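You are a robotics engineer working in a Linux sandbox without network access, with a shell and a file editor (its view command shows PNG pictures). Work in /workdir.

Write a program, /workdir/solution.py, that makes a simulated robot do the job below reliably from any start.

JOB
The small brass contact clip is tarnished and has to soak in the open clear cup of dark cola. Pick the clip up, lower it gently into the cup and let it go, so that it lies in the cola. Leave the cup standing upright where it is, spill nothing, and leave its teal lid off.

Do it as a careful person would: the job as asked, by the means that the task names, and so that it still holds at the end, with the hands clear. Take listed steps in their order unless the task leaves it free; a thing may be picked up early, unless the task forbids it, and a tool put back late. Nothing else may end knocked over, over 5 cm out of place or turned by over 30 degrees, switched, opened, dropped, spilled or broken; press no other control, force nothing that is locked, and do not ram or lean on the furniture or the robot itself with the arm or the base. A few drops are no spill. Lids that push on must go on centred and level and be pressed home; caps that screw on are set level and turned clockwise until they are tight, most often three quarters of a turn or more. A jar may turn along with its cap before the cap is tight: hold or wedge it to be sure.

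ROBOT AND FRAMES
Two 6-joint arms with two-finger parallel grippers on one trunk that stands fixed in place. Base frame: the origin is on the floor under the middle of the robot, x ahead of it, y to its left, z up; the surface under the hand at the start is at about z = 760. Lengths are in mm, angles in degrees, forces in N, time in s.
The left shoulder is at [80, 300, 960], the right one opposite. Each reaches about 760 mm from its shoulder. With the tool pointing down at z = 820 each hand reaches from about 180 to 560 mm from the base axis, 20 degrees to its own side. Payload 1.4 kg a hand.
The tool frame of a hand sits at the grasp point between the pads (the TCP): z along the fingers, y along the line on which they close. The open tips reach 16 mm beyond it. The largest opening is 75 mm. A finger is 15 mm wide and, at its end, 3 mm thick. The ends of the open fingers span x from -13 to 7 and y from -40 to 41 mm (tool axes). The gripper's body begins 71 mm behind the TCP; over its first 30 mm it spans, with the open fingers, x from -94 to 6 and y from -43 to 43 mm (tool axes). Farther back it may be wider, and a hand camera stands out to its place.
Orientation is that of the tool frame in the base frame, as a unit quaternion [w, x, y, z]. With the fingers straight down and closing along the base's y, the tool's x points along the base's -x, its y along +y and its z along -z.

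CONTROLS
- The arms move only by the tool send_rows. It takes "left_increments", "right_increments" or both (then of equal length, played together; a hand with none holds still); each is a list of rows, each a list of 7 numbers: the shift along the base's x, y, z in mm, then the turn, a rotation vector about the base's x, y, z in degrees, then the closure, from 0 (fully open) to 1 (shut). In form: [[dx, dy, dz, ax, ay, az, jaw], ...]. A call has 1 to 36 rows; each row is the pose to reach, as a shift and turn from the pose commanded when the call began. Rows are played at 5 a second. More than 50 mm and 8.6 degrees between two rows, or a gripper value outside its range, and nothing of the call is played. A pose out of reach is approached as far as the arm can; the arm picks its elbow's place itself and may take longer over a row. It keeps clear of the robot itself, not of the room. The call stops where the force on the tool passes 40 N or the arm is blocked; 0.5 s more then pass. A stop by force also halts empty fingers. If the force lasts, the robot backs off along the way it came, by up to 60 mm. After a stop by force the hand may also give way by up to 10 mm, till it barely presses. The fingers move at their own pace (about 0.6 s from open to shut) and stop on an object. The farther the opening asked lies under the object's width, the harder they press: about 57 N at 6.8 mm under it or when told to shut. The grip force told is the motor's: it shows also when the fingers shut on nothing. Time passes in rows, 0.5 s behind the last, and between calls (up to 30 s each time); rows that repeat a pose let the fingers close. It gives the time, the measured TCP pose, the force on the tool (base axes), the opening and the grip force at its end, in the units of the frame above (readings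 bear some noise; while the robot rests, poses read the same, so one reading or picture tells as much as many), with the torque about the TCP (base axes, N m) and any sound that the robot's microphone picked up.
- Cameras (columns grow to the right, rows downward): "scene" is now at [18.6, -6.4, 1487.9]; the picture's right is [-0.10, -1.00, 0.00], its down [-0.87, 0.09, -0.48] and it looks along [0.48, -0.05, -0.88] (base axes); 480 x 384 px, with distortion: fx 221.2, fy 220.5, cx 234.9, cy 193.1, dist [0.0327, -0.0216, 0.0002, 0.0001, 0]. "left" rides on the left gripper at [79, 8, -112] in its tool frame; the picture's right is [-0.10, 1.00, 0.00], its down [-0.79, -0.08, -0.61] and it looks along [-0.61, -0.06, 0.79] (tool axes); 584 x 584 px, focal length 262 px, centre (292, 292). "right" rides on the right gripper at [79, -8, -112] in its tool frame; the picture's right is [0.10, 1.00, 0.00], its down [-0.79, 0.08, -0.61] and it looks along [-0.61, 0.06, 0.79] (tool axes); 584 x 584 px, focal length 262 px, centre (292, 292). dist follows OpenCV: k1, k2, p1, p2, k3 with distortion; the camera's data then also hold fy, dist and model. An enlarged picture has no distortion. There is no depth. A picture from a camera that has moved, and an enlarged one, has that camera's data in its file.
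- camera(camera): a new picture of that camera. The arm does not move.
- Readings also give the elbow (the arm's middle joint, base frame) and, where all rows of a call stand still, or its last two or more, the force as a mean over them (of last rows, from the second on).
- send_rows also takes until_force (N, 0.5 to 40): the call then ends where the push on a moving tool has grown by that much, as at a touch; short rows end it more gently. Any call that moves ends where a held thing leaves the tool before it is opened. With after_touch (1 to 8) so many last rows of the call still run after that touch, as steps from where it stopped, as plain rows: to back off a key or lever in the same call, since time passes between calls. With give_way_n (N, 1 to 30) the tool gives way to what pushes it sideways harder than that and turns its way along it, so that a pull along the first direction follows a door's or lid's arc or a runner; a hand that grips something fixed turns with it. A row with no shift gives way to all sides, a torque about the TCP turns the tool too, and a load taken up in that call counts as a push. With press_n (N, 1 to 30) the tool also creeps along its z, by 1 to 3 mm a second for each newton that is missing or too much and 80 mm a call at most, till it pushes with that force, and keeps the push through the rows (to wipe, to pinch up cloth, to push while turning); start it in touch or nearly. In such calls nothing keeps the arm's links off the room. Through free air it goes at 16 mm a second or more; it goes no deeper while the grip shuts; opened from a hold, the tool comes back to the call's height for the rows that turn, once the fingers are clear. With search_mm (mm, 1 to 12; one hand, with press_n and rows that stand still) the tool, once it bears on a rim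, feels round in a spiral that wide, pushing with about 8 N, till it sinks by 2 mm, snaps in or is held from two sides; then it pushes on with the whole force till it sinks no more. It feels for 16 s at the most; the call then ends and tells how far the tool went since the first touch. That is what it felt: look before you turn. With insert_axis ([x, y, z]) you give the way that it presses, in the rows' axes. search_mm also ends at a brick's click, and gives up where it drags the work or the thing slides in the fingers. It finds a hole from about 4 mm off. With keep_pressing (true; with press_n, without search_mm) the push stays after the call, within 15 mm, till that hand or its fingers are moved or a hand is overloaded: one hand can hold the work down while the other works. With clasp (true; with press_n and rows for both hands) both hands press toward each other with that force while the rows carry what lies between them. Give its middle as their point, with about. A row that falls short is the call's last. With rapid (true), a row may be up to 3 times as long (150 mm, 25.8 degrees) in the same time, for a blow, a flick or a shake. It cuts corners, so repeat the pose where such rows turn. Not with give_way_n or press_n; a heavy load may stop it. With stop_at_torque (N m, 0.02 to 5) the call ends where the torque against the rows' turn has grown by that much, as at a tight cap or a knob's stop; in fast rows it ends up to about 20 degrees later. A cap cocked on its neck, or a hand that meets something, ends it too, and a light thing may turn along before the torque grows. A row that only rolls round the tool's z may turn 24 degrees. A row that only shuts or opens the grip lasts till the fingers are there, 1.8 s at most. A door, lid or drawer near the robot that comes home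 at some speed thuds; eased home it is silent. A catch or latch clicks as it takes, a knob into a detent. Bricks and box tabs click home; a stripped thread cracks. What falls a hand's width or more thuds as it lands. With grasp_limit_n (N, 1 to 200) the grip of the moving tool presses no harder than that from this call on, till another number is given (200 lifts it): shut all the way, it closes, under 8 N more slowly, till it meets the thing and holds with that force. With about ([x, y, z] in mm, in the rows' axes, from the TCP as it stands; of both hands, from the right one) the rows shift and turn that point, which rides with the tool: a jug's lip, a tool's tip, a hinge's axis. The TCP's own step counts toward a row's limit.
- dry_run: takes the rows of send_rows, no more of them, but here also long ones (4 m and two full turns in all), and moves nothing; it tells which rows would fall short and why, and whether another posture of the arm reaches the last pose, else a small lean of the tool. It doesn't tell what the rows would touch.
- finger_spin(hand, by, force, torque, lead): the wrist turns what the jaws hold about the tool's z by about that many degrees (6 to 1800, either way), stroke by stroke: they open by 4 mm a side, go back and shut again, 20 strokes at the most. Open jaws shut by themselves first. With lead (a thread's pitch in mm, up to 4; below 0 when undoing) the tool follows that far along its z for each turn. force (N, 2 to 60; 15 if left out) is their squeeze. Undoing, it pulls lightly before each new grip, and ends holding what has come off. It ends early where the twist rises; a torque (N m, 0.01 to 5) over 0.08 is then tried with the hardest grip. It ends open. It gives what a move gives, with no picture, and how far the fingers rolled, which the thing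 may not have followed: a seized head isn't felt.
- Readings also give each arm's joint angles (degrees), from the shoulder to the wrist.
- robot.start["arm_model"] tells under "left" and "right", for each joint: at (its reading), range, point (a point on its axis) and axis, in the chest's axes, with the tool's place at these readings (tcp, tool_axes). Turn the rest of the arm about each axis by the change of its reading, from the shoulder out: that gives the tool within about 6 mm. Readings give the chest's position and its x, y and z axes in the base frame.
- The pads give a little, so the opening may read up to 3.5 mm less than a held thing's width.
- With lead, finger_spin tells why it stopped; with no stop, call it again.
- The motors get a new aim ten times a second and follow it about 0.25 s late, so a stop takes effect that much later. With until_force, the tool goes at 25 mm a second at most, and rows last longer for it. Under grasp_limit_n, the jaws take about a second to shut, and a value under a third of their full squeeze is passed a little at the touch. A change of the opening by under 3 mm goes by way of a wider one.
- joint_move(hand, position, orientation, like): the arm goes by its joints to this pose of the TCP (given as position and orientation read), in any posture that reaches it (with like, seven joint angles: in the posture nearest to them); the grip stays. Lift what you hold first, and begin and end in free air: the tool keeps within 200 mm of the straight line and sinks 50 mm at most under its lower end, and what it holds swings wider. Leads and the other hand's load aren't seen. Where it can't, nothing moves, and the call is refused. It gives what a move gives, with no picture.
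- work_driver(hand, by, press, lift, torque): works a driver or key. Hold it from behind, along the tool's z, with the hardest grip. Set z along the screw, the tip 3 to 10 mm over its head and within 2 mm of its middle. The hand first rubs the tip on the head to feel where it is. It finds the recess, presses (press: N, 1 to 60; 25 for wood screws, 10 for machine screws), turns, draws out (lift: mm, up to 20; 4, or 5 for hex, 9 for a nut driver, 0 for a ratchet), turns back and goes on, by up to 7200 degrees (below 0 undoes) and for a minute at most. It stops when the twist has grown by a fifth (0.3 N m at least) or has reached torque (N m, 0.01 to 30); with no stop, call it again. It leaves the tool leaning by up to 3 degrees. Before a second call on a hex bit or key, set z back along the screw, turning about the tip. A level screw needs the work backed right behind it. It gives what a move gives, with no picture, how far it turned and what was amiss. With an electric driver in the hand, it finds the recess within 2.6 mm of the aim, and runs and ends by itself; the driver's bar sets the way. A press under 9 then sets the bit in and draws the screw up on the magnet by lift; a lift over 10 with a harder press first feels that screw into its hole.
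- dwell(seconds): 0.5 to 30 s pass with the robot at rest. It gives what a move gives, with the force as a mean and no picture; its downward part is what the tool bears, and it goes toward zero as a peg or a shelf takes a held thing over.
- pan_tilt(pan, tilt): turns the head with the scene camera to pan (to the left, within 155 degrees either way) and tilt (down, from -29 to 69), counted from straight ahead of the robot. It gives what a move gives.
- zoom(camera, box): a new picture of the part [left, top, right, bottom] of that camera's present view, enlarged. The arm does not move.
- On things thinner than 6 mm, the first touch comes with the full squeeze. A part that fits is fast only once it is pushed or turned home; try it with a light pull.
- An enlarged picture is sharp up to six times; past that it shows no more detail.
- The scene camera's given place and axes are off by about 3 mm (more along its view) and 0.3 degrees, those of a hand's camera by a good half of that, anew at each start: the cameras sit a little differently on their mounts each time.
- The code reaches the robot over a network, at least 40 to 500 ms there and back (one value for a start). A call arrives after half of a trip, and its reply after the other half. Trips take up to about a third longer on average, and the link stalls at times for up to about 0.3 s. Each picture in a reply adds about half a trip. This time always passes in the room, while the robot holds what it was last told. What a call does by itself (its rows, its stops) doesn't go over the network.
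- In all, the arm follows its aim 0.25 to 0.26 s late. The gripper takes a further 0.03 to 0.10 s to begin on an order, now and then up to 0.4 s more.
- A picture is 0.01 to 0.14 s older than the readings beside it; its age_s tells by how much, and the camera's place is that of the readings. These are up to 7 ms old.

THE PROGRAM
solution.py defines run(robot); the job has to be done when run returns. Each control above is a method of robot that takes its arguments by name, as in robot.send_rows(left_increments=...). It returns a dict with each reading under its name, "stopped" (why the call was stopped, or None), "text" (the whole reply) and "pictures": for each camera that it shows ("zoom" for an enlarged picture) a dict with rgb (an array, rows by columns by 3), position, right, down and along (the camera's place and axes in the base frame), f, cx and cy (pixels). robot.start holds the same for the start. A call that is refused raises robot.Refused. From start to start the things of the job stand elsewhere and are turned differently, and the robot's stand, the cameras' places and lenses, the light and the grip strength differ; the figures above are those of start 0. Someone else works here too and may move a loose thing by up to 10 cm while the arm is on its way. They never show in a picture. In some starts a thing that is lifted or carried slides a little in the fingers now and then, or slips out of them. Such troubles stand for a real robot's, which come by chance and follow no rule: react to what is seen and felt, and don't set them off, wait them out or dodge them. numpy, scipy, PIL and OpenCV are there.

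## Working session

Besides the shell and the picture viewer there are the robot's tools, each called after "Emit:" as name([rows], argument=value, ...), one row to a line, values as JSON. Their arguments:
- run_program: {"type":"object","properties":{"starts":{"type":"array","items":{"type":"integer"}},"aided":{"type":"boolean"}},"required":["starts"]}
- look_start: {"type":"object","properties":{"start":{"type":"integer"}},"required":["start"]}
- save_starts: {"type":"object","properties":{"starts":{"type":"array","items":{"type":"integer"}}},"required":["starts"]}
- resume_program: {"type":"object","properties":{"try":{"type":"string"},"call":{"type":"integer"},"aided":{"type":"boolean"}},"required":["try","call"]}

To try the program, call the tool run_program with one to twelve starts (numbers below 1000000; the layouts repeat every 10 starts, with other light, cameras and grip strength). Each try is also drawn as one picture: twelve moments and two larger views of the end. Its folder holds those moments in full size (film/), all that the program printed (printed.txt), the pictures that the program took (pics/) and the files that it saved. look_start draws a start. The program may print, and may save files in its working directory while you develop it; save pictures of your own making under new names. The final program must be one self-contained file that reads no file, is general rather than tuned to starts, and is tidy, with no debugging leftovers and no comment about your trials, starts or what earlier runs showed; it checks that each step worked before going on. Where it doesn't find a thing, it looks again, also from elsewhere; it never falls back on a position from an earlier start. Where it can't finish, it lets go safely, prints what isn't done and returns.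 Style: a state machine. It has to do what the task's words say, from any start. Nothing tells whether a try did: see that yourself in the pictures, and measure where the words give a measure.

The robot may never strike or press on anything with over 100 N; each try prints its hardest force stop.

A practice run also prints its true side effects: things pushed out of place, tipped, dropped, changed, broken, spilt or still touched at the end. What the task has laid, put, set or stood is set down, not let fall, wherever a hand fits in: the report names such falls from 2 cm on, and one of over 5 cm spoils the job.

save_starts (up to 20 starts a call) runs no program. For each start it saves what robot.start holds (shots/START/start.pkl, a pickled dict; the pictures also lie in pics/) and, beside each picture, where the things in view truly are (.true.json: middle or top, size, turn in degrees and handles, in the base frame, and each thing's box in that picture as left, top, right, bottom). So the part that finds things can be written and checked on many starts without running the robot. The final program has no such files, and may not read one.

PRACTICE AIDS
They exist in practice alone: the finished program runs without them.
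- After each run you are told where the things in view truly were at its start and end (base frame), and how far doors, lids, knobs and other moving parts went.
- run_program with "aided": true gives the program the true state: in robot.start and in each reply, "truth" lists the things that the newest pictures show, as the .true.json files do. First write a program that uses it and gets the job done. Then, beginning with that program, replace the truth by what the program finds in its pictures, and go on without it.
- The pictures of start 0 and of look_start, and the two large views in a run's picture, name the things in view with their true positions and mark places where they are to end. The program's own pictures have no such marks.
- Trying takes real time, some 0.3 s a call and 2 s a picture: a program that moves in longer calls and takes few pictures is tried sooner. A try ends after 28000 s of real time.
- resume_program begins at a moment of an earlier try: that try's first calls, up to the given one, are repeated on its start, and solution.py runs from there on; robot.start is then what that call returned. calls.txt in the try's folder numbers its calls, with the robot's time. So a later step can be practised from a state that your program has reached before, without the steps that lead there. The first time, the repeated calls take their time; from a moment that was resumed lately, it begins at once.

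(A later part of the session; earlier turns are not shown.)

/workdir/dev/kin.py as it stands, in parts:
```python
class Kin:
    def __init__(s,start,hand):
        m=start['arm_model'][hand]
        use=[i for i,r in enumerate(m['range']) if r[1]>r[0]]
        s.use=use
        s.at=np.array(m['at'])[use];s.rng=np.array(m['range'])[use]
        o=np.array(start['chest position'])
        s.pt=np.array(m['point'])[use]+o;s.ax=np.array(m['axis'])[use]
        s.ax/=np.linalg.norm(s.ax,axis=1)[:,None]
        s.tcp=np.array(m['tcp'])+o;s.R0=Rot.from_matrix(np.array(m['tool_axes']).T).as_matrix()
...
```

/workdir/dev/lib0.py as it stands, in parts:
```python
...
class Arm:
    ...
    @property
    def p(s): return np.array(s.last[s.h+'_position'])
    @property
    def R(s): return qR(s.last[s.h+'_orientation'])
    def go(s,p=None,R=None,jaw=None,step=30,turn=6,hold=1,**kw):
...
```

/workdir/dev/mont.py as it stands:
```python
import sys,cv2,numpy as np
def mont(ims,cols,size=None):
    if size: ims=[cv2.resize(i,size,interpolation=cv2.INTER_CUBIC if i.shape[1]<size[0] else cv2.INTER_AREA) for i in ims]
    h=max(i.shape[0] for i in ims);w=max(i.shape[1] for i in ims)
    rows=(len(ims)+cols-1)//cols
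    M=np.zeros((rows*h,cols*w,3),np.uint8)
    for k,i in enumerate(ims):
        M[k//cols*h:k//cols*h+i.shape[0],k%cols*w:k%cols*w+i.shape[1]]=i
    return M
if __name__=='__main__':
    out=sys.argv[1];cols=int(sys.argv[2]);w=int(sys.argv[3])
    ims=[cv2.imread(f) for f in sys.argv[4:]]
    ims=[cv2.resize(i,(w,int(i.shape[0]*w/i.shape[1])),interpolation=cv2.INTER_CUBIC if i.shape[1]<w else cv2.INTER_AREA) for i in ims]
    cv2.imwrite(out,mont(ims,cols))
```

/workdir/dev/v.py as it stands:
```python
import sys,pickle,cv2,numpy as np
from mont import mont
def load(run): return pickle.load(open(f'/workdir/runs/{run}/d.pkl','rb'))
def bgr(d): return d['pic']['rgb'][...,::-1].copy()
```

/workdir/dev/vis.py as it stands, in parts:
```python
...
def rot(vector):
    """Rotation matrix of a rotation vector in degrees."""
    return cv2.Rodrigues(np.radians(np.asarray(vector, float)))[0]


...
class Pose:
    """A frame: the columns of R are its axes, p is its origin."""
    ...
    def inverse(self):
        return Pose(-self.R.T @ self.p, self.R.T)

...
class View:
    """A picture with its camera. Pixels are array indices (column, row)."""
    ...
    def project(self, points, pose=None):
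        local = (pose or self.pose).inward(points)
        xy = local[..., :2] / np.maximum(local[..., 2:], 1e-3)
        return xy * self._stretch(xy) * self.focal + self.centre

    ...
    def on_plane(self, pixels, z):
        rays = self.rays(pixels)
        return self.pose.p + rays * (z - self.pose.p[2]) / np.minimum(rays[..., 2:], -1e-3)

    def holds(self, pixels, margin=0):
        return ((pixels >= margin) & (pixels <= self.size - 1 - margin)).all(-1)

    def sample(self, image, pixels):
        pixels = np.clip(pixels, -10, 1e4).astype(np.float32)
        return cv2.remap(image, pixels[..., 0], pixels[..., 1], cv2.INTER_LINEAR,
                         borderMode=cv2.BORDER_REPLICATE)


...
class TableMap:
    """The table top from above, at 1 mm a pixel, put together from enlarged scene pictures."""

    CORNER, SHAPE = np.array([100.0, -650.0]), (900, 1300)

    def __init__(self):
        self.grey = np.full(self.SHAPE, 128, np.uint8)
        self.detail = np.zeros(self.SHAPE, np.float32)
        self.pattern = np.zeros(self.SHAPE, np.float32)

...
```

```bash
cd /workdir; cat runs/007_start*/log.txt
```

```text
1 6 lag [ 0.06 -0.3  -0.81  0.72  0.63  0.65] moved [ 2.94 -2.7  -2.19  2.28  2.37  2.35]
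-1 6 lag [-0.51  0.86  0.01  0.28 -0.28 -0.23] moved [-2.43  1.84  2.18 -2.56 -2.09 -2.13]
1 6 lag [ 0.15 -0.46 -0.54  0.62  0.82  0.93] moved [ 2.35 -1.67 -2.45  2.65  1.9   1.84]
0.3 2 lag [-0.06 -0.16 -0.76  0.73  0.45  0.55] moved [ 1.11 -1.2  -0.68  0.8   1.27  1.29]
0.1 1 lag [ 0.27 -0.46 -0.58  0.54  0.76  0.87] moved [-0.03 -0.   -0.48  0.48 -0.01 -0.03]
-1 3 lag [-0.29  1.12 -0.4   0.48 -0.03  0.19] moved [-2.45  1.42  2.81 -2.94 -2.2  -2.32]
-0.3 1 lag [-0.36  1.21 -0.49  0.38  0.01  0.16] moved [-0.83  0.81  1.   -0.8  -0.94 -0.87]
-0.1 1 lag [-0.41  1.37 -0.35  0.49 -0.23 -0.02] moved [-0.25  0.14  0.15 -0.41 -0.06 -0.12]

1 6 lag [ 0.25 -1.95  0.39 -0.56 -0.39 -0.23] moved [ 2.75 -1.05 -3.39  3.56  3.39  3.23]
-1 6 lag [-0.11  0.09  0.81 -0.77 -1.   -0.76] moved [-2.64  0.96  2.58 -2.79 -2.39 -2.47]
1 6 lag [ 0.12 -1.93  0.58 -0.67 -0.58 -0.29] moved [ 2.77 -0.98 -2.77  2.91  2.58  2.54]
0.3 2 lag [ 0.35 -2.    0.73 -0.71 -0.06 -0.39] moved [ 0.67 -0.83 -1.05  0.94  0.39  1.  ]
0.1 1 lag [ 0.29 -1.9   0.81 -0.74 -0.19 -0.17] moved [ 0.36 -0.39 -0.38  0.33  0.43  0.08]
-1 3 lag [-0.01  0.1   1.16 -1.19 -0.9  -0.65] moved [-2.7   1.    2.65 -2.55 -2.3  -2.52]
-0.3 1 lag [-0.22 -0.18  1.16 -1.03 -1.04 -0.76] moved [-0.69  1.19  0.9  -1.06 -0.75 -0.8 ]
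-0.1 1 lag [-0.06 -0.07  0.55 -0.58 -0.71 -0.68] moved [-0.45  0.19  0.91 -0.75 -0.63 -0.37]

1 6 lag [ 0.07 -0.36 -0.62  0.34  0.65  0.66] moved [ 2.93 -2.64 -2.38  2.66  2.35  2.34]
-1 6 lag [-0.04  1.43 -0.84  0.83  0.36  0.26] moved [-2.89  1.22  3.23 -3.49 -2.71 -2.61]
1 6 lag [ 0.32  0.18 -0.86  0.66  1.02  0.73] moved [ 2.65 -1.75 -2.98  3.16  2.34  2.53]
0.3 2 lag [ 0.03 -0.06 -1.08  0.71  0.68  0.36] moved [ 1.19 -0.66 -0.68  0.85  1.24  1.28]
0.1 1 lag [ 0.25  0.21 -0.84  0.61  1.03  0.71] moved [ 0.08 -0.57 -0.54  0.4  -0.05 -0.05]
-1 3 lag [-0.29  1.51 -0.84  0.69  0.23  0.39] moved [-2.46  1.69  3.   -3.08 -2.2  -2.68]
-0.3 1 lag [-0.18  1.45 -0.65  0.65  0.02  0.12] moved [-1.01  0.96  0.71 -0.86 -0.69 -0.63]
-0.1 1 lag [-0.18  1.39 -0.67  0.69  0.1   0.28] moved [-0.3   0.36  0.32 -0.34 -0.38 -0.46]

1 6 lag [ 0.29 -1.32 -0.43 -0.01  0.04 -0.31] moved [ 2.71 -1.68 -2.57  3.01  2.96  3.31]
-1 6 lag [-0.03 -0.16  1.09 -0.93 -0.51 -0.83] moved [-2.68  1.84  1.48 -2.08 -2.44 -2.48]
1 6 lag [ 0.28 -2.11  0.77 -1.05 -0.21 -0.5 ] moved [ 2.69 -1.05 -2.68  3.11  2.7   2.66]
0.3 2 lag [ 0.28 -2.11  0.73 -0.86  0.12 -0.52] moved [ 0.9  -0.89 -0.86  0.71  0.56  0.92]
0.1 1 lag [ 0.37 -2.07  1.07 -1.06  0.   -0.39] moved [ 0.21 -0.34 -0.64  0.5   0.42  0.18]
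-1 3 lag [ 0.04 -0.26  1.85 -1.37 -0.52 -0.96] moved [-2.67  1.19  2.21 -2.69 -2.48 -2.43]
-0.3 1 lag [ 0.01 -0.08  1.03 -0.9  -0.44 -0.95] moved [-0.88  0.72  1.72 -1.38 -0.98 -0.91]
-0.1 1 lag [-0.07  0.    1.18 -1.04 -0.61 -0.72] moved [-0.21  0.22  0.16 -0.16 -0.12 -0.54]

1 6 lag [ 0.08 -0.12 -0.76  0.6   0.68  0.9 ] moved [ 2.92 -2.88 -2.24  2.4   2.32  2.1 ]
-1 6 lag [-0.63  1.34 -0.11  0.04 -0.37  0.02] moved [-2.28  1.54  2.36 -2.45 -1.95 -2.13]
1 6 lag [ 0.09  0.1  -0.93  0.67  0.76  0.78] moved [ 2.27 -1.76 -2.18  2.37  1.86  2.25]
0.3 2 lag [ 0.03 -0.14 -0.86  0.57  0.64  0.7 ] moved [ 0.96 -0.65 -0.97  1.    1.02  0.98]
0.1 1 lag [-0.13  0.03 -0.83  0.49  0.31  0.33] moved [ 0.46 -0.47 -0.33  0.38  0.62  0.67]
-1 3 lag [-0.31  1.26 -0.24  0.09  0.09  0.25] moved [-2.82  1.77  2.41 -2.6  -2.78 -2.92]
-0.3 1 lag [-0.45  1.31 -0.08 -0.14  0.01  0.3 ] moved [-0.76  0.85  0.74 -0.67 -0.82 -0.95]
-0.1 1 lag [-0.41  1.43 -0.18  0.03  0.14  0.04] moved [-0.34  0.18  0.4  -0.48 -0.42 -0.03]

1 6 lag [ 0.57 -1.39 -0.4   0.11  0.07 -0.16] moved [ 2.43 -1.61 -2.6   2.89  2.93  3.16]
-1 6 lag [-0.03  0.29  0.35 -0.17 -0.67 -0.54] moved [-2.4   1.32  2.25 -2.72 -2.26 -2.62]
1 6 lag [ 0.5  -1.57 -0.03 -0.07 -0.23  0.11] moved [ 2.47 -1.14 -2.62  2.89  2.56  2.35]
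0.3 2 lag [ 0.58 -1.69 -0.24 -0.23  0.05  0.05] moved [ 0.82 -0.79 -0.69  1.06  0.63  0.97]
0.1 1 lag [ 0.62 -1.45 -0.31  0.01  0.03 -0.14] moved [ 0.26 -0.54 -0.23  0.07  0.32  0.49]
-1 3 lag [ 0.29  0.68 -0.35  0.36 -0.53 -0.46] moved [-2.67  0.87  3.04 -3.35 -2.44 -2.68]
-0.3 1 lag [ 0.06  0.43  0.01 -0.18 -0.85 -0.41] moved [-0.67  1.14  0.54 -0.36 -0.57 -0.95]
-0.1 1 lag [ 0.09  0.13  0.16 -0.19 -0.67 -0.3 ] moved [-0.33  0.6   0.15 -0.29 -0.49 -0.41]
```

```bash
cd /workdir; cat > dev/t.py <<'E'
from v import *
from vis import *
def circ(c,r,z,n=60):
    a=np.linspace(0,2*np.pi,n,endpoint=False);return np.c_[c[0]+r*np.cos(a),c[1]+r*np.sin(a),np.full(n,z)]
ims=[]
for s in (8,):
    D=pickle.load(open(f'dev/d{s}.pkl','rb'))
    for d in D:
        if d['tag'] in('zcup','hcup'):
            V=View(d['pic'])
            if 'cam' in d: V.pose=Pose(*d['cam'])
            c=d['truth']['drinking cup']['centre']
            u=V.project(np.array([c[0],c[1],810.]));h=105 if 'cam' in d else 95
            x0,y0=(u-h).astype(int);k=630/(2*h)
            im=cv2.warpAffine(bgr(d),np.array([[k,0,-x0*k],[0,k,-y0*k]]),(630,630),flags=cv2.INTER_CUBIC)
            im=(255*(im/255.)**.75).astype(np.uint8)
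            for r,z,col in((40,848,(0,0,255)),(32,805,(255,0,0)),(26,762,(0,255,255))):
                for p in (V.project(circ(c,r,z,30))-[x0,y0])*k: cv2.circle(im,tuple(p.round().astype(int)),2,col,-1)
            ims.append(im)
cv2.imwrite('dev/m1.png',mont(ims,3))
E
python3 dev/t.py
```

```text
(no output)
```

View /workdir/dev/m1.png

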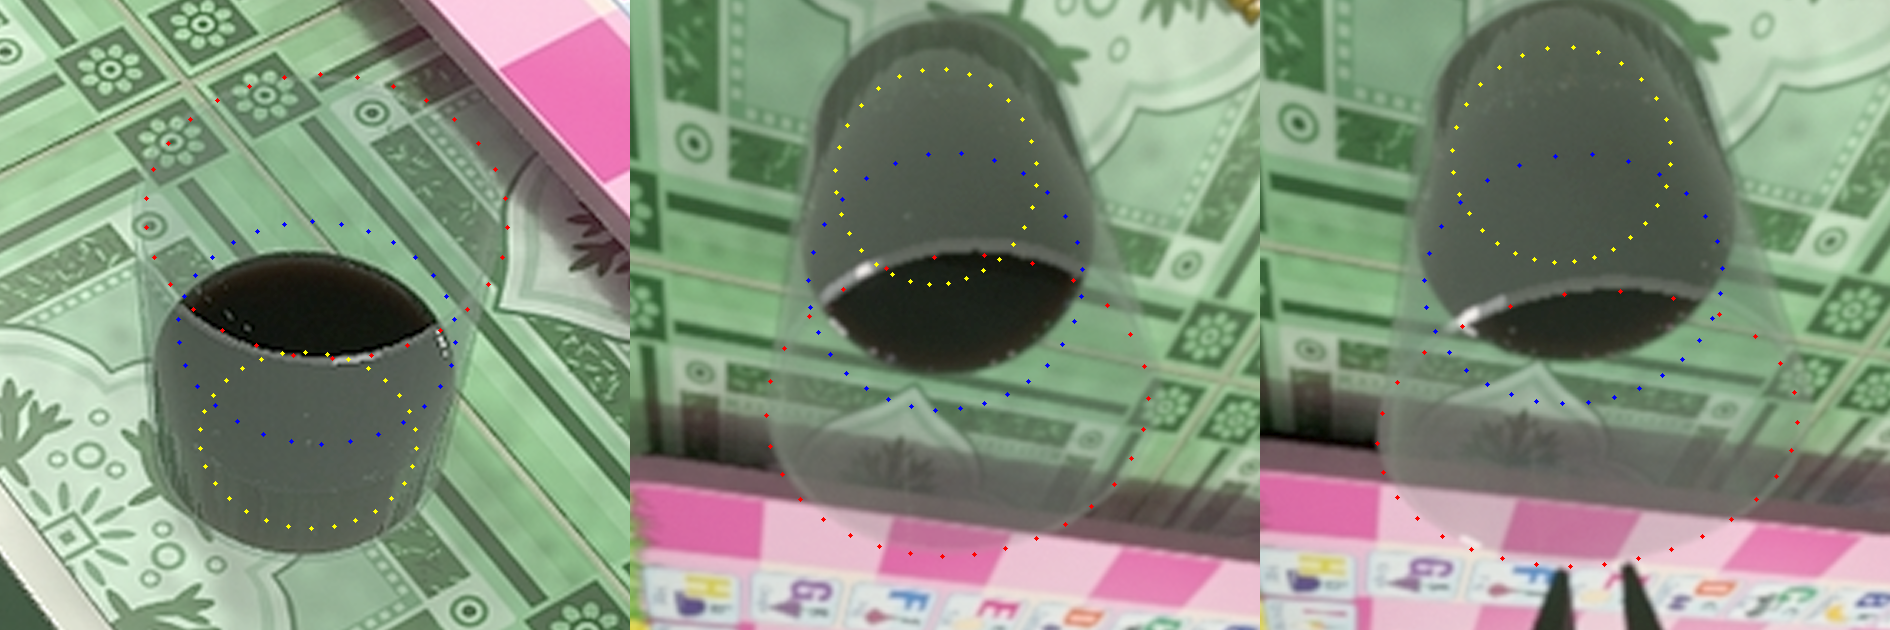

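```bash
cd /workdir; cat > dev/t.py <<'E'
from v import *
from vis import *
ims=[]
for s in (2,3,5,6,7,9):
    D=pickle.load(open(f'dev/d{s}.pkl','rb'))
    for i,d in enumerate(D):
        if d['tag']=='zclip' or d['tag']=='hzclip':
            V=View(d['pic'])
            if d['tag']=='hzclip': V.pose=Pose(*D[i-1]['cam'])
            t=d['truth']['brass contact clip'];c=np.array(t['centre'])
            u=V.project(c);h=V.focal[0]*14/np.linalg.norm(c-V.pose.p)
            x0,y0=(u-h);k=300/(2*h)
            im=cv2.warpAffine(bgr(d),np.array([[k,0,-x0*k],[0,k,-y0*k]]),(300,300),flags=cv2.INTER_CUBIC)
            im=(255*(im/255.)**.75).astype(np.uint8)
            R=rot([0,0,t['yaw']])
            for a,col in(([8,0,0],(0,0,255)),([0,8,0],(255,0,0))):
                p=(V.project(np.array([c,c+R@a]))-[x0,y0])*k
                cv2.line(im,tuple(p[0].astype(int)),tuple(p[1].astype(int)),col,1)
            ims.append(im)
cv2.imwrite('dev/m1.png',mont(ims,6))
E
python3 dev/t.py
```

```text
(no output)
```

View /workdir/dev/m1.png

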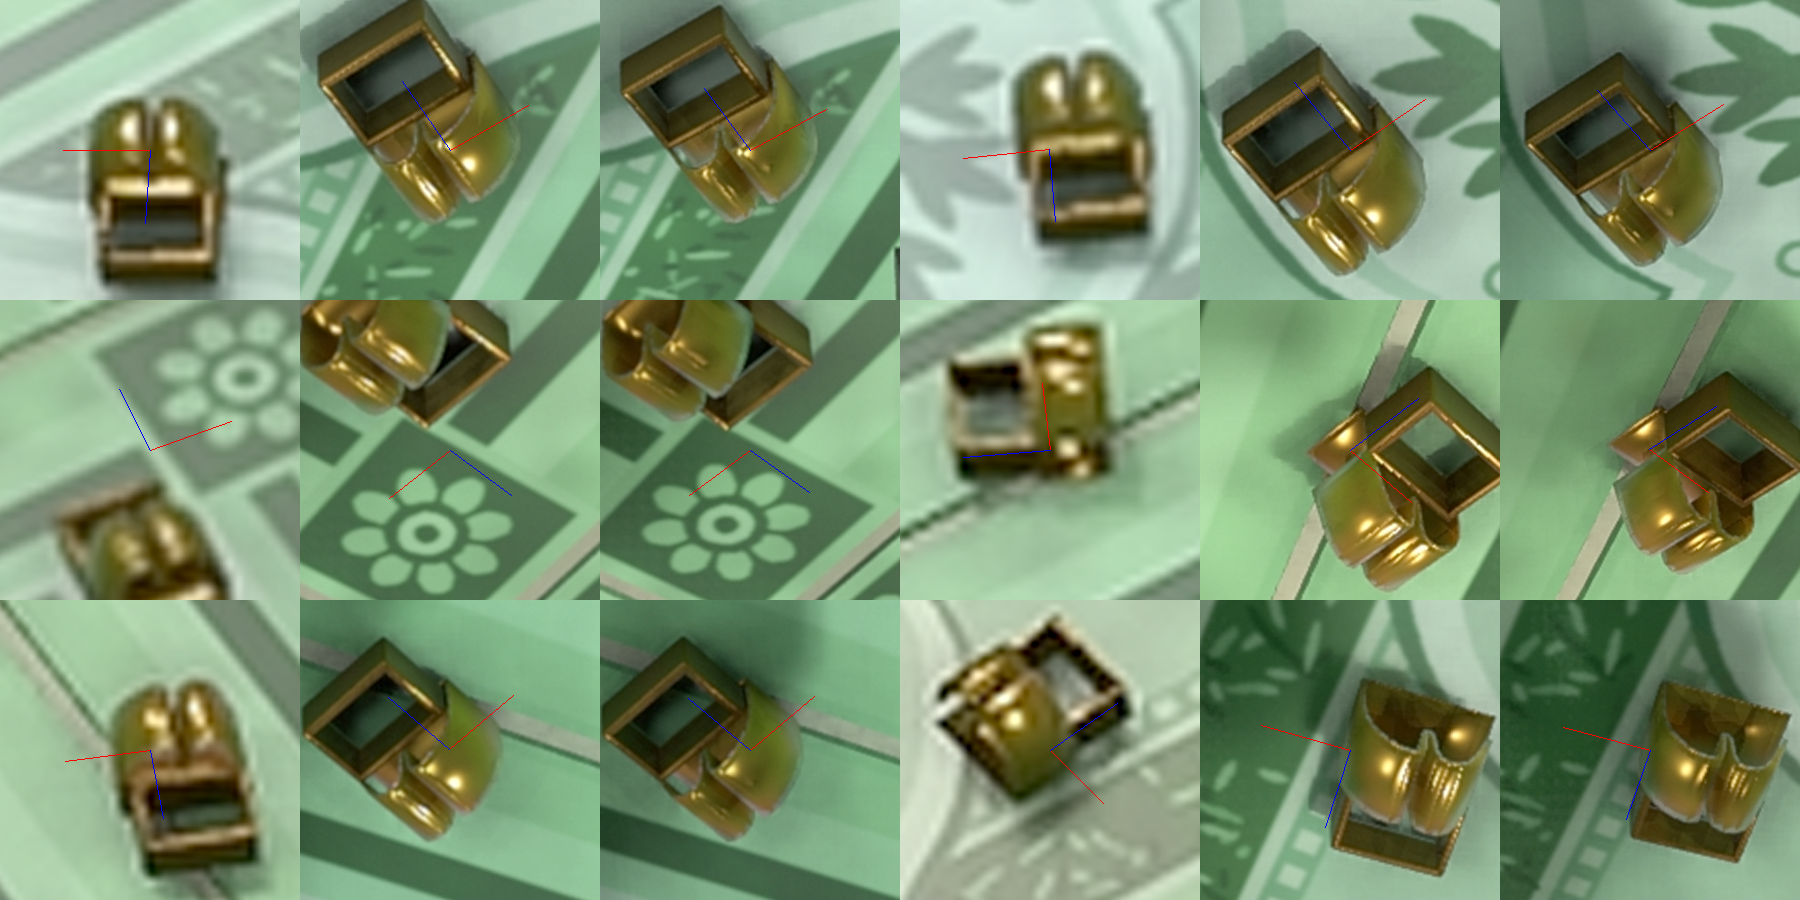

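```bash
cd /workdir; cat > dev/t.py <<'E'
from vis import *
def fingers(w):
    z=np.arange(16,-72,-2.)
    xb=np.interp(-z,[-16,-3,17,32,42,48,54,71],[-5.5,-16,-36,-50,-63,-76,-94,-94])
    t=np.interp(-z,[-16,10,50],[2.5,8,26])+w/2
    P=[]
    for f in np.linspace(0,1,12):
        for g in (-1,-.5,0,.5,1): P.append(np.c_[6.5+(xb-6.5)*f,g*t,z])
    return np.vstack(P)
def clear(X):
    r=np.hypot(X[:,0],X[:,1]);z=X[:,2]
    rw=39-(848-z)*.085
    return np.where(z<848,rw-r,np.hypot(z-848,r-40)-1).min()
D=np.diag([-1.,1,-1])
for w in (10,15):
  F=fingers(w)
  for tilt in (0,10,15,20,25,30,35,40,45):
    X=F@(rot([0,-tilt,0])@D).T
    tip=np.array([1,0,16])@(rot([0,-tilt,0])@D).T
    X-=tip;s=''
    for depth in (35,40,45,50,55):
        c,o=max((clear(X+[o,0,848-depth]),o) for o in np.arange(-30,30,.5))
        s+='  d%d: %4.1f @%5.1f'%(depth,c,o)
    print(w,tilt,s)
E
python3 dev/t.py
cat > dev/t2.py <<'E'
from v import *
from vis import *
np.set_printoptions(precision=1,suppress=True,linewidth=170)
from scipy.optimize import minimize
def brass(rgb):
    L=np.log(cv2.GaussianBlur(rgb.astype(np.float32),(0,0),.7)+8)
    rb=L[...,0]-L[...,2];rg=L[...,0]-L[...,1];bg=L[...,2]-L[...,1]
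    green=rg<-.15
    c=np.median(rb[green])
    return (rb-c>.4)&(rg-c/2>-.17)&(bg+c/2<-.3),c
S=[];ims=[]
for s in range(10):
    D=pickle.load(open(f'dev/d{s}.pkl','rb'))
    for i,d in enumerate(D):
        if d['tag'] in('zclip','hzclip','tile'):
            V=View(d['pic'])
            if d['tag']=='hzclip':
                if s in (0,1,4,8): continue
                V.pose=Pose(*D[i-1]['cam'])
            if 'brass contact clip' not in d['truth']: continue
            t=d['truth']['brass contact clip'];c=np.array(t['centre'])
            u=V.project(c);k=V.focal[0]/np.linalg.norm(c-V.pose.p)
            if not V.holds(u): continue
            m,cast=brass(V.rgb)
            yy,xx=np.nonzero(m);near=np.hypot(xx-u[0],yy-u[1])<24*k
            pts=np.c_[xx,yy][near]
            if len(pts)==0: print(s,d['tag'],'none');continue
            S.append((V,pts,t,d['tag'],s))
            u=pts.mean(0);h=13*k;x0,y0=u-h;kk=150/(2*h)
            A=np.array([[kk,0,-x0*kk],[0,kk,-y0*kk]])
            im=cv2.warpAffine(bgr(d),A,(150,150),flags=cv2.INTER_CUBIC)
            mm=cv2.warpAffine(m.astype(np.uint8)*255,A,(150,150))>127
            cs,_=cv2.findContours(mm.astype(np.uint8),cv2.RETR_LIST,cv2.CHAIN_APPROX_NONE)
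            cv2.drawContours(im,cs,-1,(255,0,255),1);cv2.putText(im,'%d %.2f'%(s,cast),(0,12),0,.4,(0,0,0))
            ims.append(im)
cv2.imwrite('dev/m1.png',mont(ims,9))
dirs=np.array([[np.cos(a),np.sin(a)] for a in np.linspace(0,2*np.pi,24,endpoint=False)])
def model(m):
    w,yc,zc,y0,y1,zm,wt,zt,tab,ym,wm=m
    P=[[sx*w,y,z] for sx in(-1,1) for y,z in((yc,0),(yc,zc),(y0,0))]
    P+=[[sx*wm,y,zm] for sx in(-1,1) for y in(y0,y1)]+[[sx*wt,y,zt] for sx in(-1,1) for y in(y0+ym,y1-ym)]+[[-tab,y0,0],[-tab,y1,0]]
    return np.array(P)
H=[x for x in S if x[3]=='hzclip']
def res(x):
    M=model(x[:11]);r=[]
    for j,(V,pts,t,_,s) in enumerate(H):
        c=np.array([*x[11+2*j:13+2*j],760]);k=V.focal[0]/np.linalg.norm(c-V.pose.p)
        u=V.project(M@rot([0,0,t['yaw']]).T+c)
        r.append(((u@dirs.T).max(0)-(pts@dirs.T).max(0))/k)
    return np.r_[np.concatenate(r),x[1]+x[3]]
x=np.r_[5,7,5.5,-7,-1,6,3,9.5,7,1,5,np.concatenate([h[0].on_plane(h[1].mean(0),765)[:2] for h in H])]
f=least_squares(res,x,loss='soft_l1',f_scale=.3);print(f.x[:11],np.std(f.fun));print(model(f.x[:11]))
E
python3 dev/t2.py
```

```text
10 0   d35:  8.7 @-19.0  d40:  6.1 @-20.5  d45:  3.5 @-22.5  d50:  1.0 @-24.0  d55: -2.3 @-26.5
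10 10   d35: 11.0 @ -8.0  d40:  8.6 @ -9.0  d45:  6.0 @ -9.5  d50:  3.6 @-10.5  d55:  0.9 @-11.5
10 15   d35: 11.7 @ -3.0  d40:  9.1 @ -3.5  d45:  6.6 @ -3.5  d50:  4.1 @ -4.0  d55:  1.6 @ -4.0
10 20   d35: 11.7 @  2.0  d40:  9.1 @  2.0  d45:  6.7 @  2.5  d50:  4.2 @  2.5  d55:  1.7 @  3.0
10 25   d35: 11.4 @  7.0  d40:  8.8 @  7.5  d45:  6.3 @  8.0  d50:  3.7 @  8.5  d55:  1.5 @  9.5
10 30   d35: 10.6 @ 12.5  d40:  8.0 @ 13.0  d45:  5.5 @ 14.0  d50:  2.9 @ 15.0  d55:  0.8 @ 16.0
10 35   d35:  9.5 @ 17.5  d40:  6.8 @ 18.5  d45:  4.3 @ 20.0  d50:  1.8 @ 21.5  d55:  0.0 @ 22.0
10 40   d35:  7.9 @ 22.5  d40:  5.3 @ 24.5  d45:  2.6 @ 26.5  d50:  0.9 @ 27.0  d55: -0.9 @ 28.0
10 45   d35:  5.0 @ 25.5  d40:  2.2 @ 28.0  d45:  0.1 @ 29.5  d50: -2.9 @ 29.5  d55: -5.9 @ 29.5
15 0   d35:  7.4 @-18.5  d40:  4.8 @-20.5  d45:  2.3 @-22.0  d50:  0.1 @-22.0  d55: -3.9 @-26.5
15 10   d35:  9.7 @ -8.0  d40:  7.2 @ -8.5  d45:  4.7 @ -9.5  d50:  2.1 @-10.5  d55:  0.2 @-10.5
15 15   d35: 10.2 @ -2.5  d40:  7.7 @ -3.0  d45:  5.2 @ -3.5  d50:  2.6 @ -3.5  d55:  0.4 @ -4.0
15 20   d35: 10.3 @  2.5  d40:  7.7 @  2.5  d45:  5.2 @  2.5  d50:  2.7 @  3.0  d55:  0.4 @  2.5
15 25   d35:  9.9 @  7.5  d40:  7.4 @  8.0  d45:  4.8 @  8.5  d50:  2.3 @  9.0  d55: -0.2 @ 10.0
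15 30   d35:  9.2 @ 12.5  d40:  6.6 @ 13.5  d45:  4.1 @ 14.5  d50:  1.5 @ 15.5  d55: -0.7 @ 16.5
15 35   d35:  8.0 @ 17.5  d40:  5.4 @ 19.0  d45:  2.8 @ 20.5  d50:  0.2 @ 22.0  d55: -1.2 @ 22.5
15 40   d35:  6.4 @ 22.5  d40:  3.9 @ 25.0  d45:  1.2 @ 26.5  d50: -0.7 @ 28.0  d55: -2.6 @ 28.5
15 45   d35:  3.8 @ 26.5  d40:  1.0 @ 28.5  d45: -1.4 @ 29.5  d50: -4.8 @ 29.5  d55: -7.7 @ 29.5
[ 5.4  7.1  4.3 -7.2  1.5  6.   1.9 11.1  4.3  1.4  4.9] 0.34261728427273963
[[-5.4  7.1  0. ]
 [-5.4  7.1  4.3]
 [-5.4 -7.2  0. ]
 [ 5.4  7.1  0. ]
 [ 5.4  7.1  4.3]
 [ 5.4 -7.2  0. ]
 [-4.9 -7.2  6. ]
 [-4.9  1.5  6. ]
 [ 4.9 -7.2  6. ]
 [ 4.9  1.5  6. ]
 [-1.9 -5.8 11.1]
 [-1.9  0.2 11.1]
 [ 1.9 -5.8 11.1]
 [ 1.9  0.2 11.1]
 [-4.3 -7.2  0. ]
 [-4.3  1.5  0. ]]
```

View /workdir/dev/m1.png

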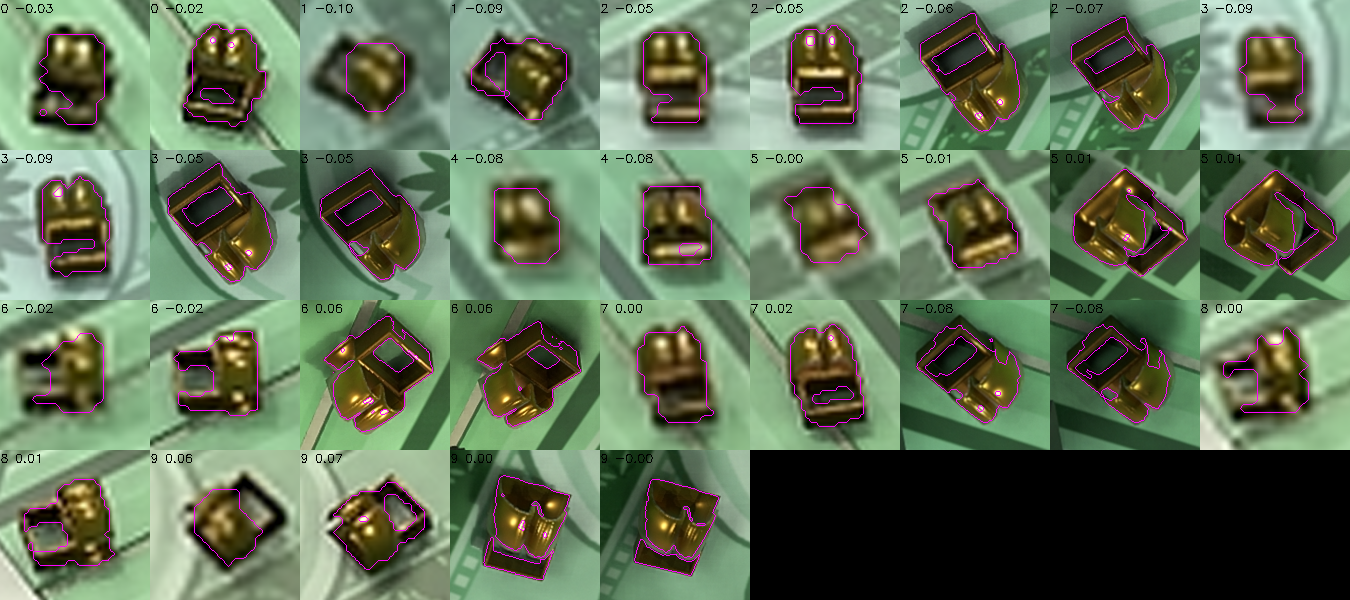

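```bash
cd /workdir; cat > dev/t.py <<'E'
from v import *
ims=[]
D=load('005_start4')
ims+=[bgr(d) for d in D if d['tag'] in('hclip',)][::2]+[bgr(d) for d in D if d['tag'] in('hcup',)][:1]
for s in (0,1,8):
    D=load(f'005_start{s}')
    ims+=[bgr(d) for d in D if d['tag'] in('hclip',)][:1]
cv2.imwrite('dev/m1.png',mont([i[:420] for i in ims],3))
E
python3 dev/t.py
```

```text
(no output)
```

View /workdir/dev/m1.png

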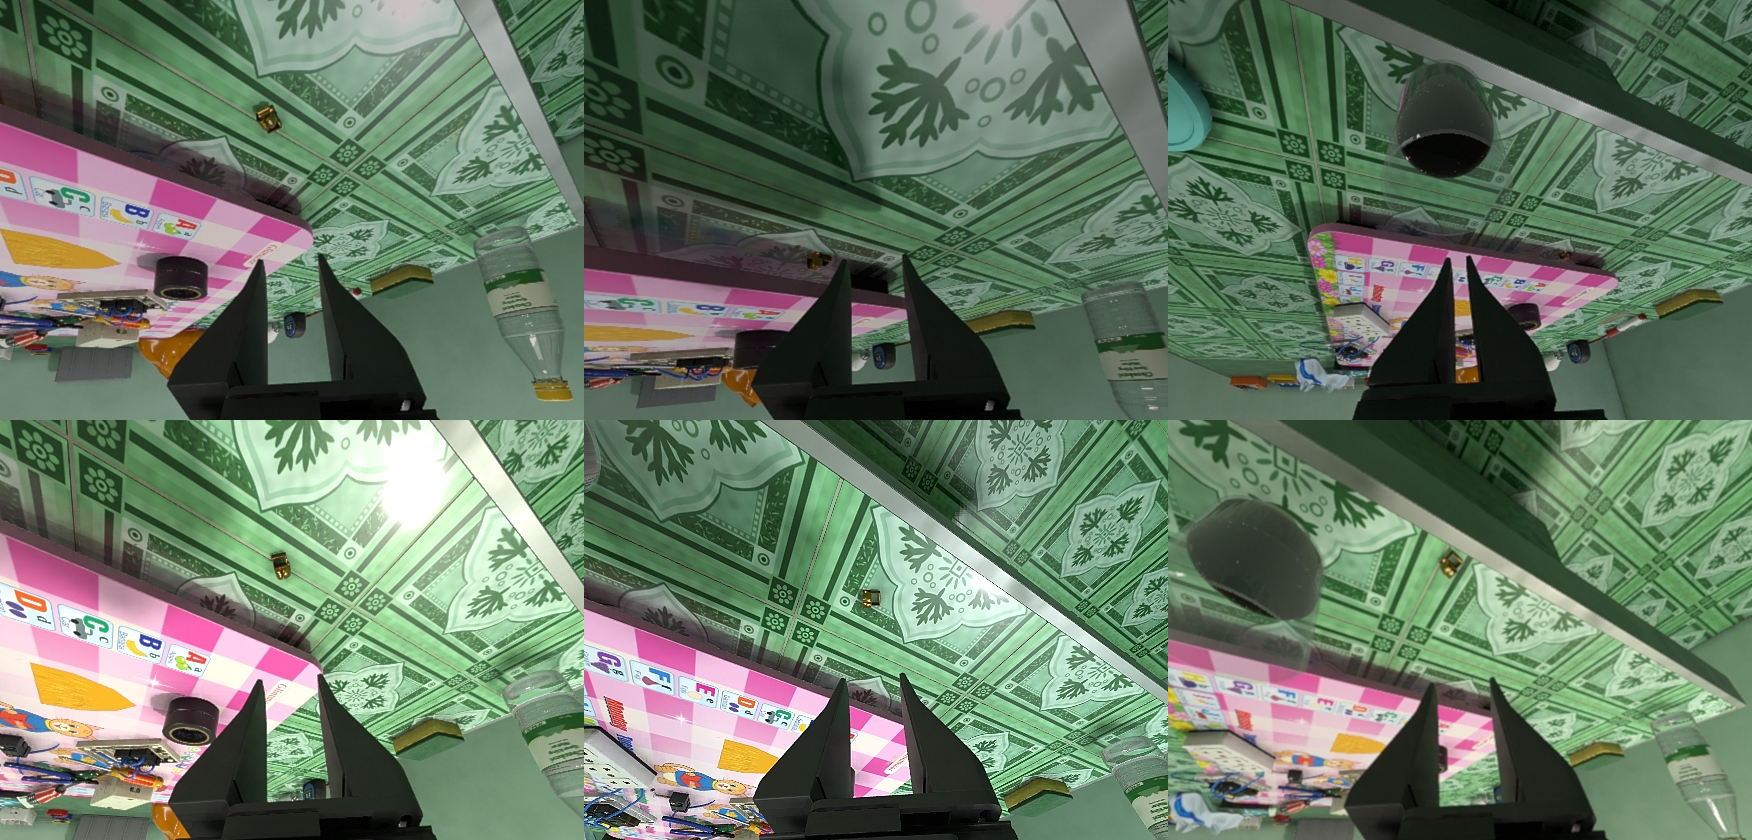

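```bash
cd /workdir; cat >> dev/vis.py <<'E'


def edge_offsets(view, image, pixels, normals, reach):
    """How far along each normal the image rises most, and by how much it rises there."""
    steps = np.arange(-reach - 1.5, reach + 1.6, 0.5)
    profile = view.sample(image, pixels[:, None] + normals[:, None] * steps[:, None])
    rise = profile[:, 4:] - profile[:, :-4]
    best = rise[:, 1:-1].argmax(1) + 1
    rows = np.arange(len(best))
    around = np.maximum(rise[rows[:, None], np.clip(best[:, None] + np.arange(-3, 4), 0, rise.shape[1] - 1)], 1e-4)
    offset = steps[best + 2] + 0.5 * (around ** 2 * np.arange(-3, 4)).sum(1) / (around ** 2).sum(1)
    return offset, rise[rows, best] * view.holds(pixels, reach)


def fit_outline(view, outline, x, reaches, stiffness):
    """Moves a model's outline onto the picture's edges.

    outline(x) gives a list of (image, pixels, normals); each image rises from 0 to 1 across its edge.
    Gives the fitted x and, for each part, the share of its points that lie on an edge.
    """
    first = np.array(x, float)
    x = first.copy()
    for reach in reaches:
        parts = outline(x)
        found = [edge_offsets(view, *part, reach) for part in parts]
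        offset, rise = (np.concatenate(column) for column in zip(*found))
        pixels, normals = (np.concatenate([part[k] for part in parts]) for k in (1, 2))
        slopes = np.column_stack([((np.concatenate([part[1] for part in outline(x + 0.05 * unit)]) - pixels)
                                   * normals).sum(1) / 0.05 for unit in np.eye(len(x))])
        weight = np.clip(rise / 0.3, 0, 1)
        x = x + least_squares(lambda d: np.r_[weight * (slopes @ d - offset), stiffness * (x + d - first)],
                              np.zeros(len(x)), loss="cauchy", f_scale=0.2 * reach).x
    found = [edge_offsets(view, *part, reaches[-1] + 1) for part in outline(x)]
    return x, [np.mean((abs(offset) < 0.6 * reaches[-1]) & (rise > 0.15)) for offset, rise in found]


def normals_of(pixels, inside):
    """Unit normals of a line of pixels, pointing away from a pixel inside."""
    along = np.gradient(pixels, axis=0)
    normals = along[:, ::-1] * (1, -1) / (np.linalg.norm(along, axis=1, keepdims=True) + 1e-9)
    return normals * np.sign(((pixels - inside) * normals).sum())


def ramp(image, low, high):
    return np.clip((image.astype(np.float32) - low) / (high - low), 0, 1).astype(np.float32)
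E
cat > dev/t.py <<'E'
from v import *
from vis import *
np.set_printoptions(precision=2,suppress=True,linewidth=170)
def lines(w,m):
    out=[]
    for s in(-1,1):
        z=np.linspace(13,-8,12);a=np.c_[np.full(12,6.5),s*(w/2+np.interp(z,[-10,16],[m[1],m[0]])),z]
        z=np.linspace(-14,-44,12);b=np.c_[np.full(12,6.5),s*(w/2+np.interp(z,[-50,-10],[m[3],m[2]])),z]
        z=np.linspace(13,-15,12);c=np.c_[np.interp(z,[-17,16],[-36,-5.5]),s*(w/2+np.interp(z,[-17,16],[m[5],m[4]])),z]
        d=np.c_[np.full(6,6.5),s*(w/2+np.linspace(.6,1.8,6)),np.full(6,m[6])]
        out+=[(l,np.array([0,s*(w/2+3),-8.])) for l in(a,b,c,d)]
    return out
m=np.array([2.5,8,8,26,0,0,15.5])
for it in range(3):
  X=[];res=[];ims=[]
  for s in range(20):
    st=pickle.load(open(f'shots/{s}/start.pkl','rb'))
    for h in('left','right'):
        V=View(st['pictures'][h]);am=st['arm_model'][h]
        T=Pose(st[h+'_position'],Rotation.from_quat(np.roll(st[h+'_orientation'],-1)).as_matrix())
        Mo=T.inverse()*V.pose
        g=V.rgb.max(2);w=75
        lev=np.median([V.sample(g,V.project(np.array([[[0,s_*(w/2+3),z] for z in range(-25,-5,2)]]),Mo)) for s_ in(-1,1)])
        img=ramp(g,lev*1.1,lev*1.1+35)
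        def outline(x,m=m):
            P=Pose(Mo.p+x,Mo.R)
            return [(img,V.project(l,P),normals_of(V.project(l,P),V.project(i,P))) for l,i in lines(w,m)]
        x,q=fit_outline(V,outline,np.zeros(3),(8,4,2,2),.05)
        X.append(x)
        if it==2 and s<6: print(s,h,Mo.p,x,np.array(q))
        parts=outline(x);o=[edge_offsets(V,*p,3) for p in parts]
        px=np.concatenate([p[1] for p in parts]);n=np.concatenate([p[2] for p in parts])
        J=np.column_stack([((np.concatenate([p[1] for p in outline(x,m+.05*u)])-px)*n).sum(1)/.05 for u in np.eye(7)])
        Jx=np.column_stack([((np.concatenate([p[1] for p in outline(x+.05*u)])-px)*n).sum(1)/.05 for u in np.eye(3)])
        res.append((J,np.concatenate([a for a,b in o]),np.clip(np.concatenate([b for a,b in o])/.3,0,1),Jx))
        if s in(1,6):
            im=cv2.resize(V.rgb[230:400,130:450,::-1],None,fx=3,fy=3,interpolation=cv2.INTER_CUBIC)
            for p in px: cv2.circle(im,tuple(((p+.5-[130,230])*3).astype(int)),1,(0,0,255),-1)
            ims.append(im)
  X=np.array(X);print('mean',X[::2].mean(0),X[1::2].mean(0),'sd',X.std(0))
  f=least_squares(lambda d:np.concatenate([w_*(J@d-o-Jx@X.mean(0)) for J,o,w_,Jx in res]),np.zeros(7),loss='cauchy',f_scale=.7)
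  m=m+f.x;print(m,np.median(abs(f.fun)))
cv2.imwrite('dev/m1.png',mont(ims,2))
E
python3 dev/t.py
```

```text
mean [-0.36 -0.08  5.41] [0.22 0.17 6.71] sd [1.66 1.21 1.67]
[ 1.59  6.57  5.85 22.51  0.46  2.04 13.32] 0.255230833890409
mean [-0.32 -0.04 -1.03] [0.27 0.14 0.3 ] sd [1.71 1.22 1.63]
[ 1.77  6.63  5.97 22.81  0.48  1.79 13.61] 0.24255871700761455
0 left [  79.06    8.04 -111.71] [ 0.12  0.68 -0.9 ] [1.   1.   1.   1.   1.   1.   0.92 1.  ]
0 right [  78.37   -8.18 -113.61] [-1.58 -0.75  1.92] [1.   0.92 1.   1.   1.   0.83 0.75 1.  ]
1 left [  79.      7.51 -111.36] [ 0.3   1.53 -3.17] [1.   0.92 1.   1.   1.   1.   0.42 1.  ]
1 right [  78.52   -8.44 -113.49] [1.82 1.18 1.49] [1.   1.   1.   1.   1.   0.92 0.83 1.  ]
2 left [  79.09    7.92 -111.37] [-1.73 -1.74  0.12] [1. 1. 1. 1. 1. 1. 1. 1.]
2 right [  78.82   -7.52 -113.32] [-1.37  0.23  1.08] [1.   1.   0.92 1.   1.   0.92 1.   1.  ]
3 left [  78.82    7.62 -111.3 ] [-2.24 -1.77  0.55] [1.   1.   1.   1.   1.   1.   0.83 1.  ]
3 right [  79.55   -7.56 -113.87] [0.26 1.36 1.44] [1.   1.   1.   1.   0.92 0.92 0.67 1.  ]
4 left [  79.14    7.49 -111.14] [-0.84  0.61  0.63] [1.   1.   1.   1.   1.   1.   0.25 1.  ]
4 right [  79.33   -7.77 -113.76] [-0.28 -0.47  1.64] [1.   1.   1.   1.   1.   0.83 1.   1.  ]
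5 left [  78.9     7.62 -111.36] [-1.79 -0.15 -1.33] [1. 1. 1. 1. 1. 1. 1. 1.]
5 right [  79.59   -7.9  -113.72] [0.85 0.42 1.88] [1.   1.   1.   1.   1.   1.   0.92 1.  ]
mean [-0.29 -0.02 -0.68] [0.28 0.15 0.72] sd [1.71 1.22 1.62]
[ 1.81  6.62  5.96 22.82  0.47  1.79 13.6 ] 0.24371242936384296
```

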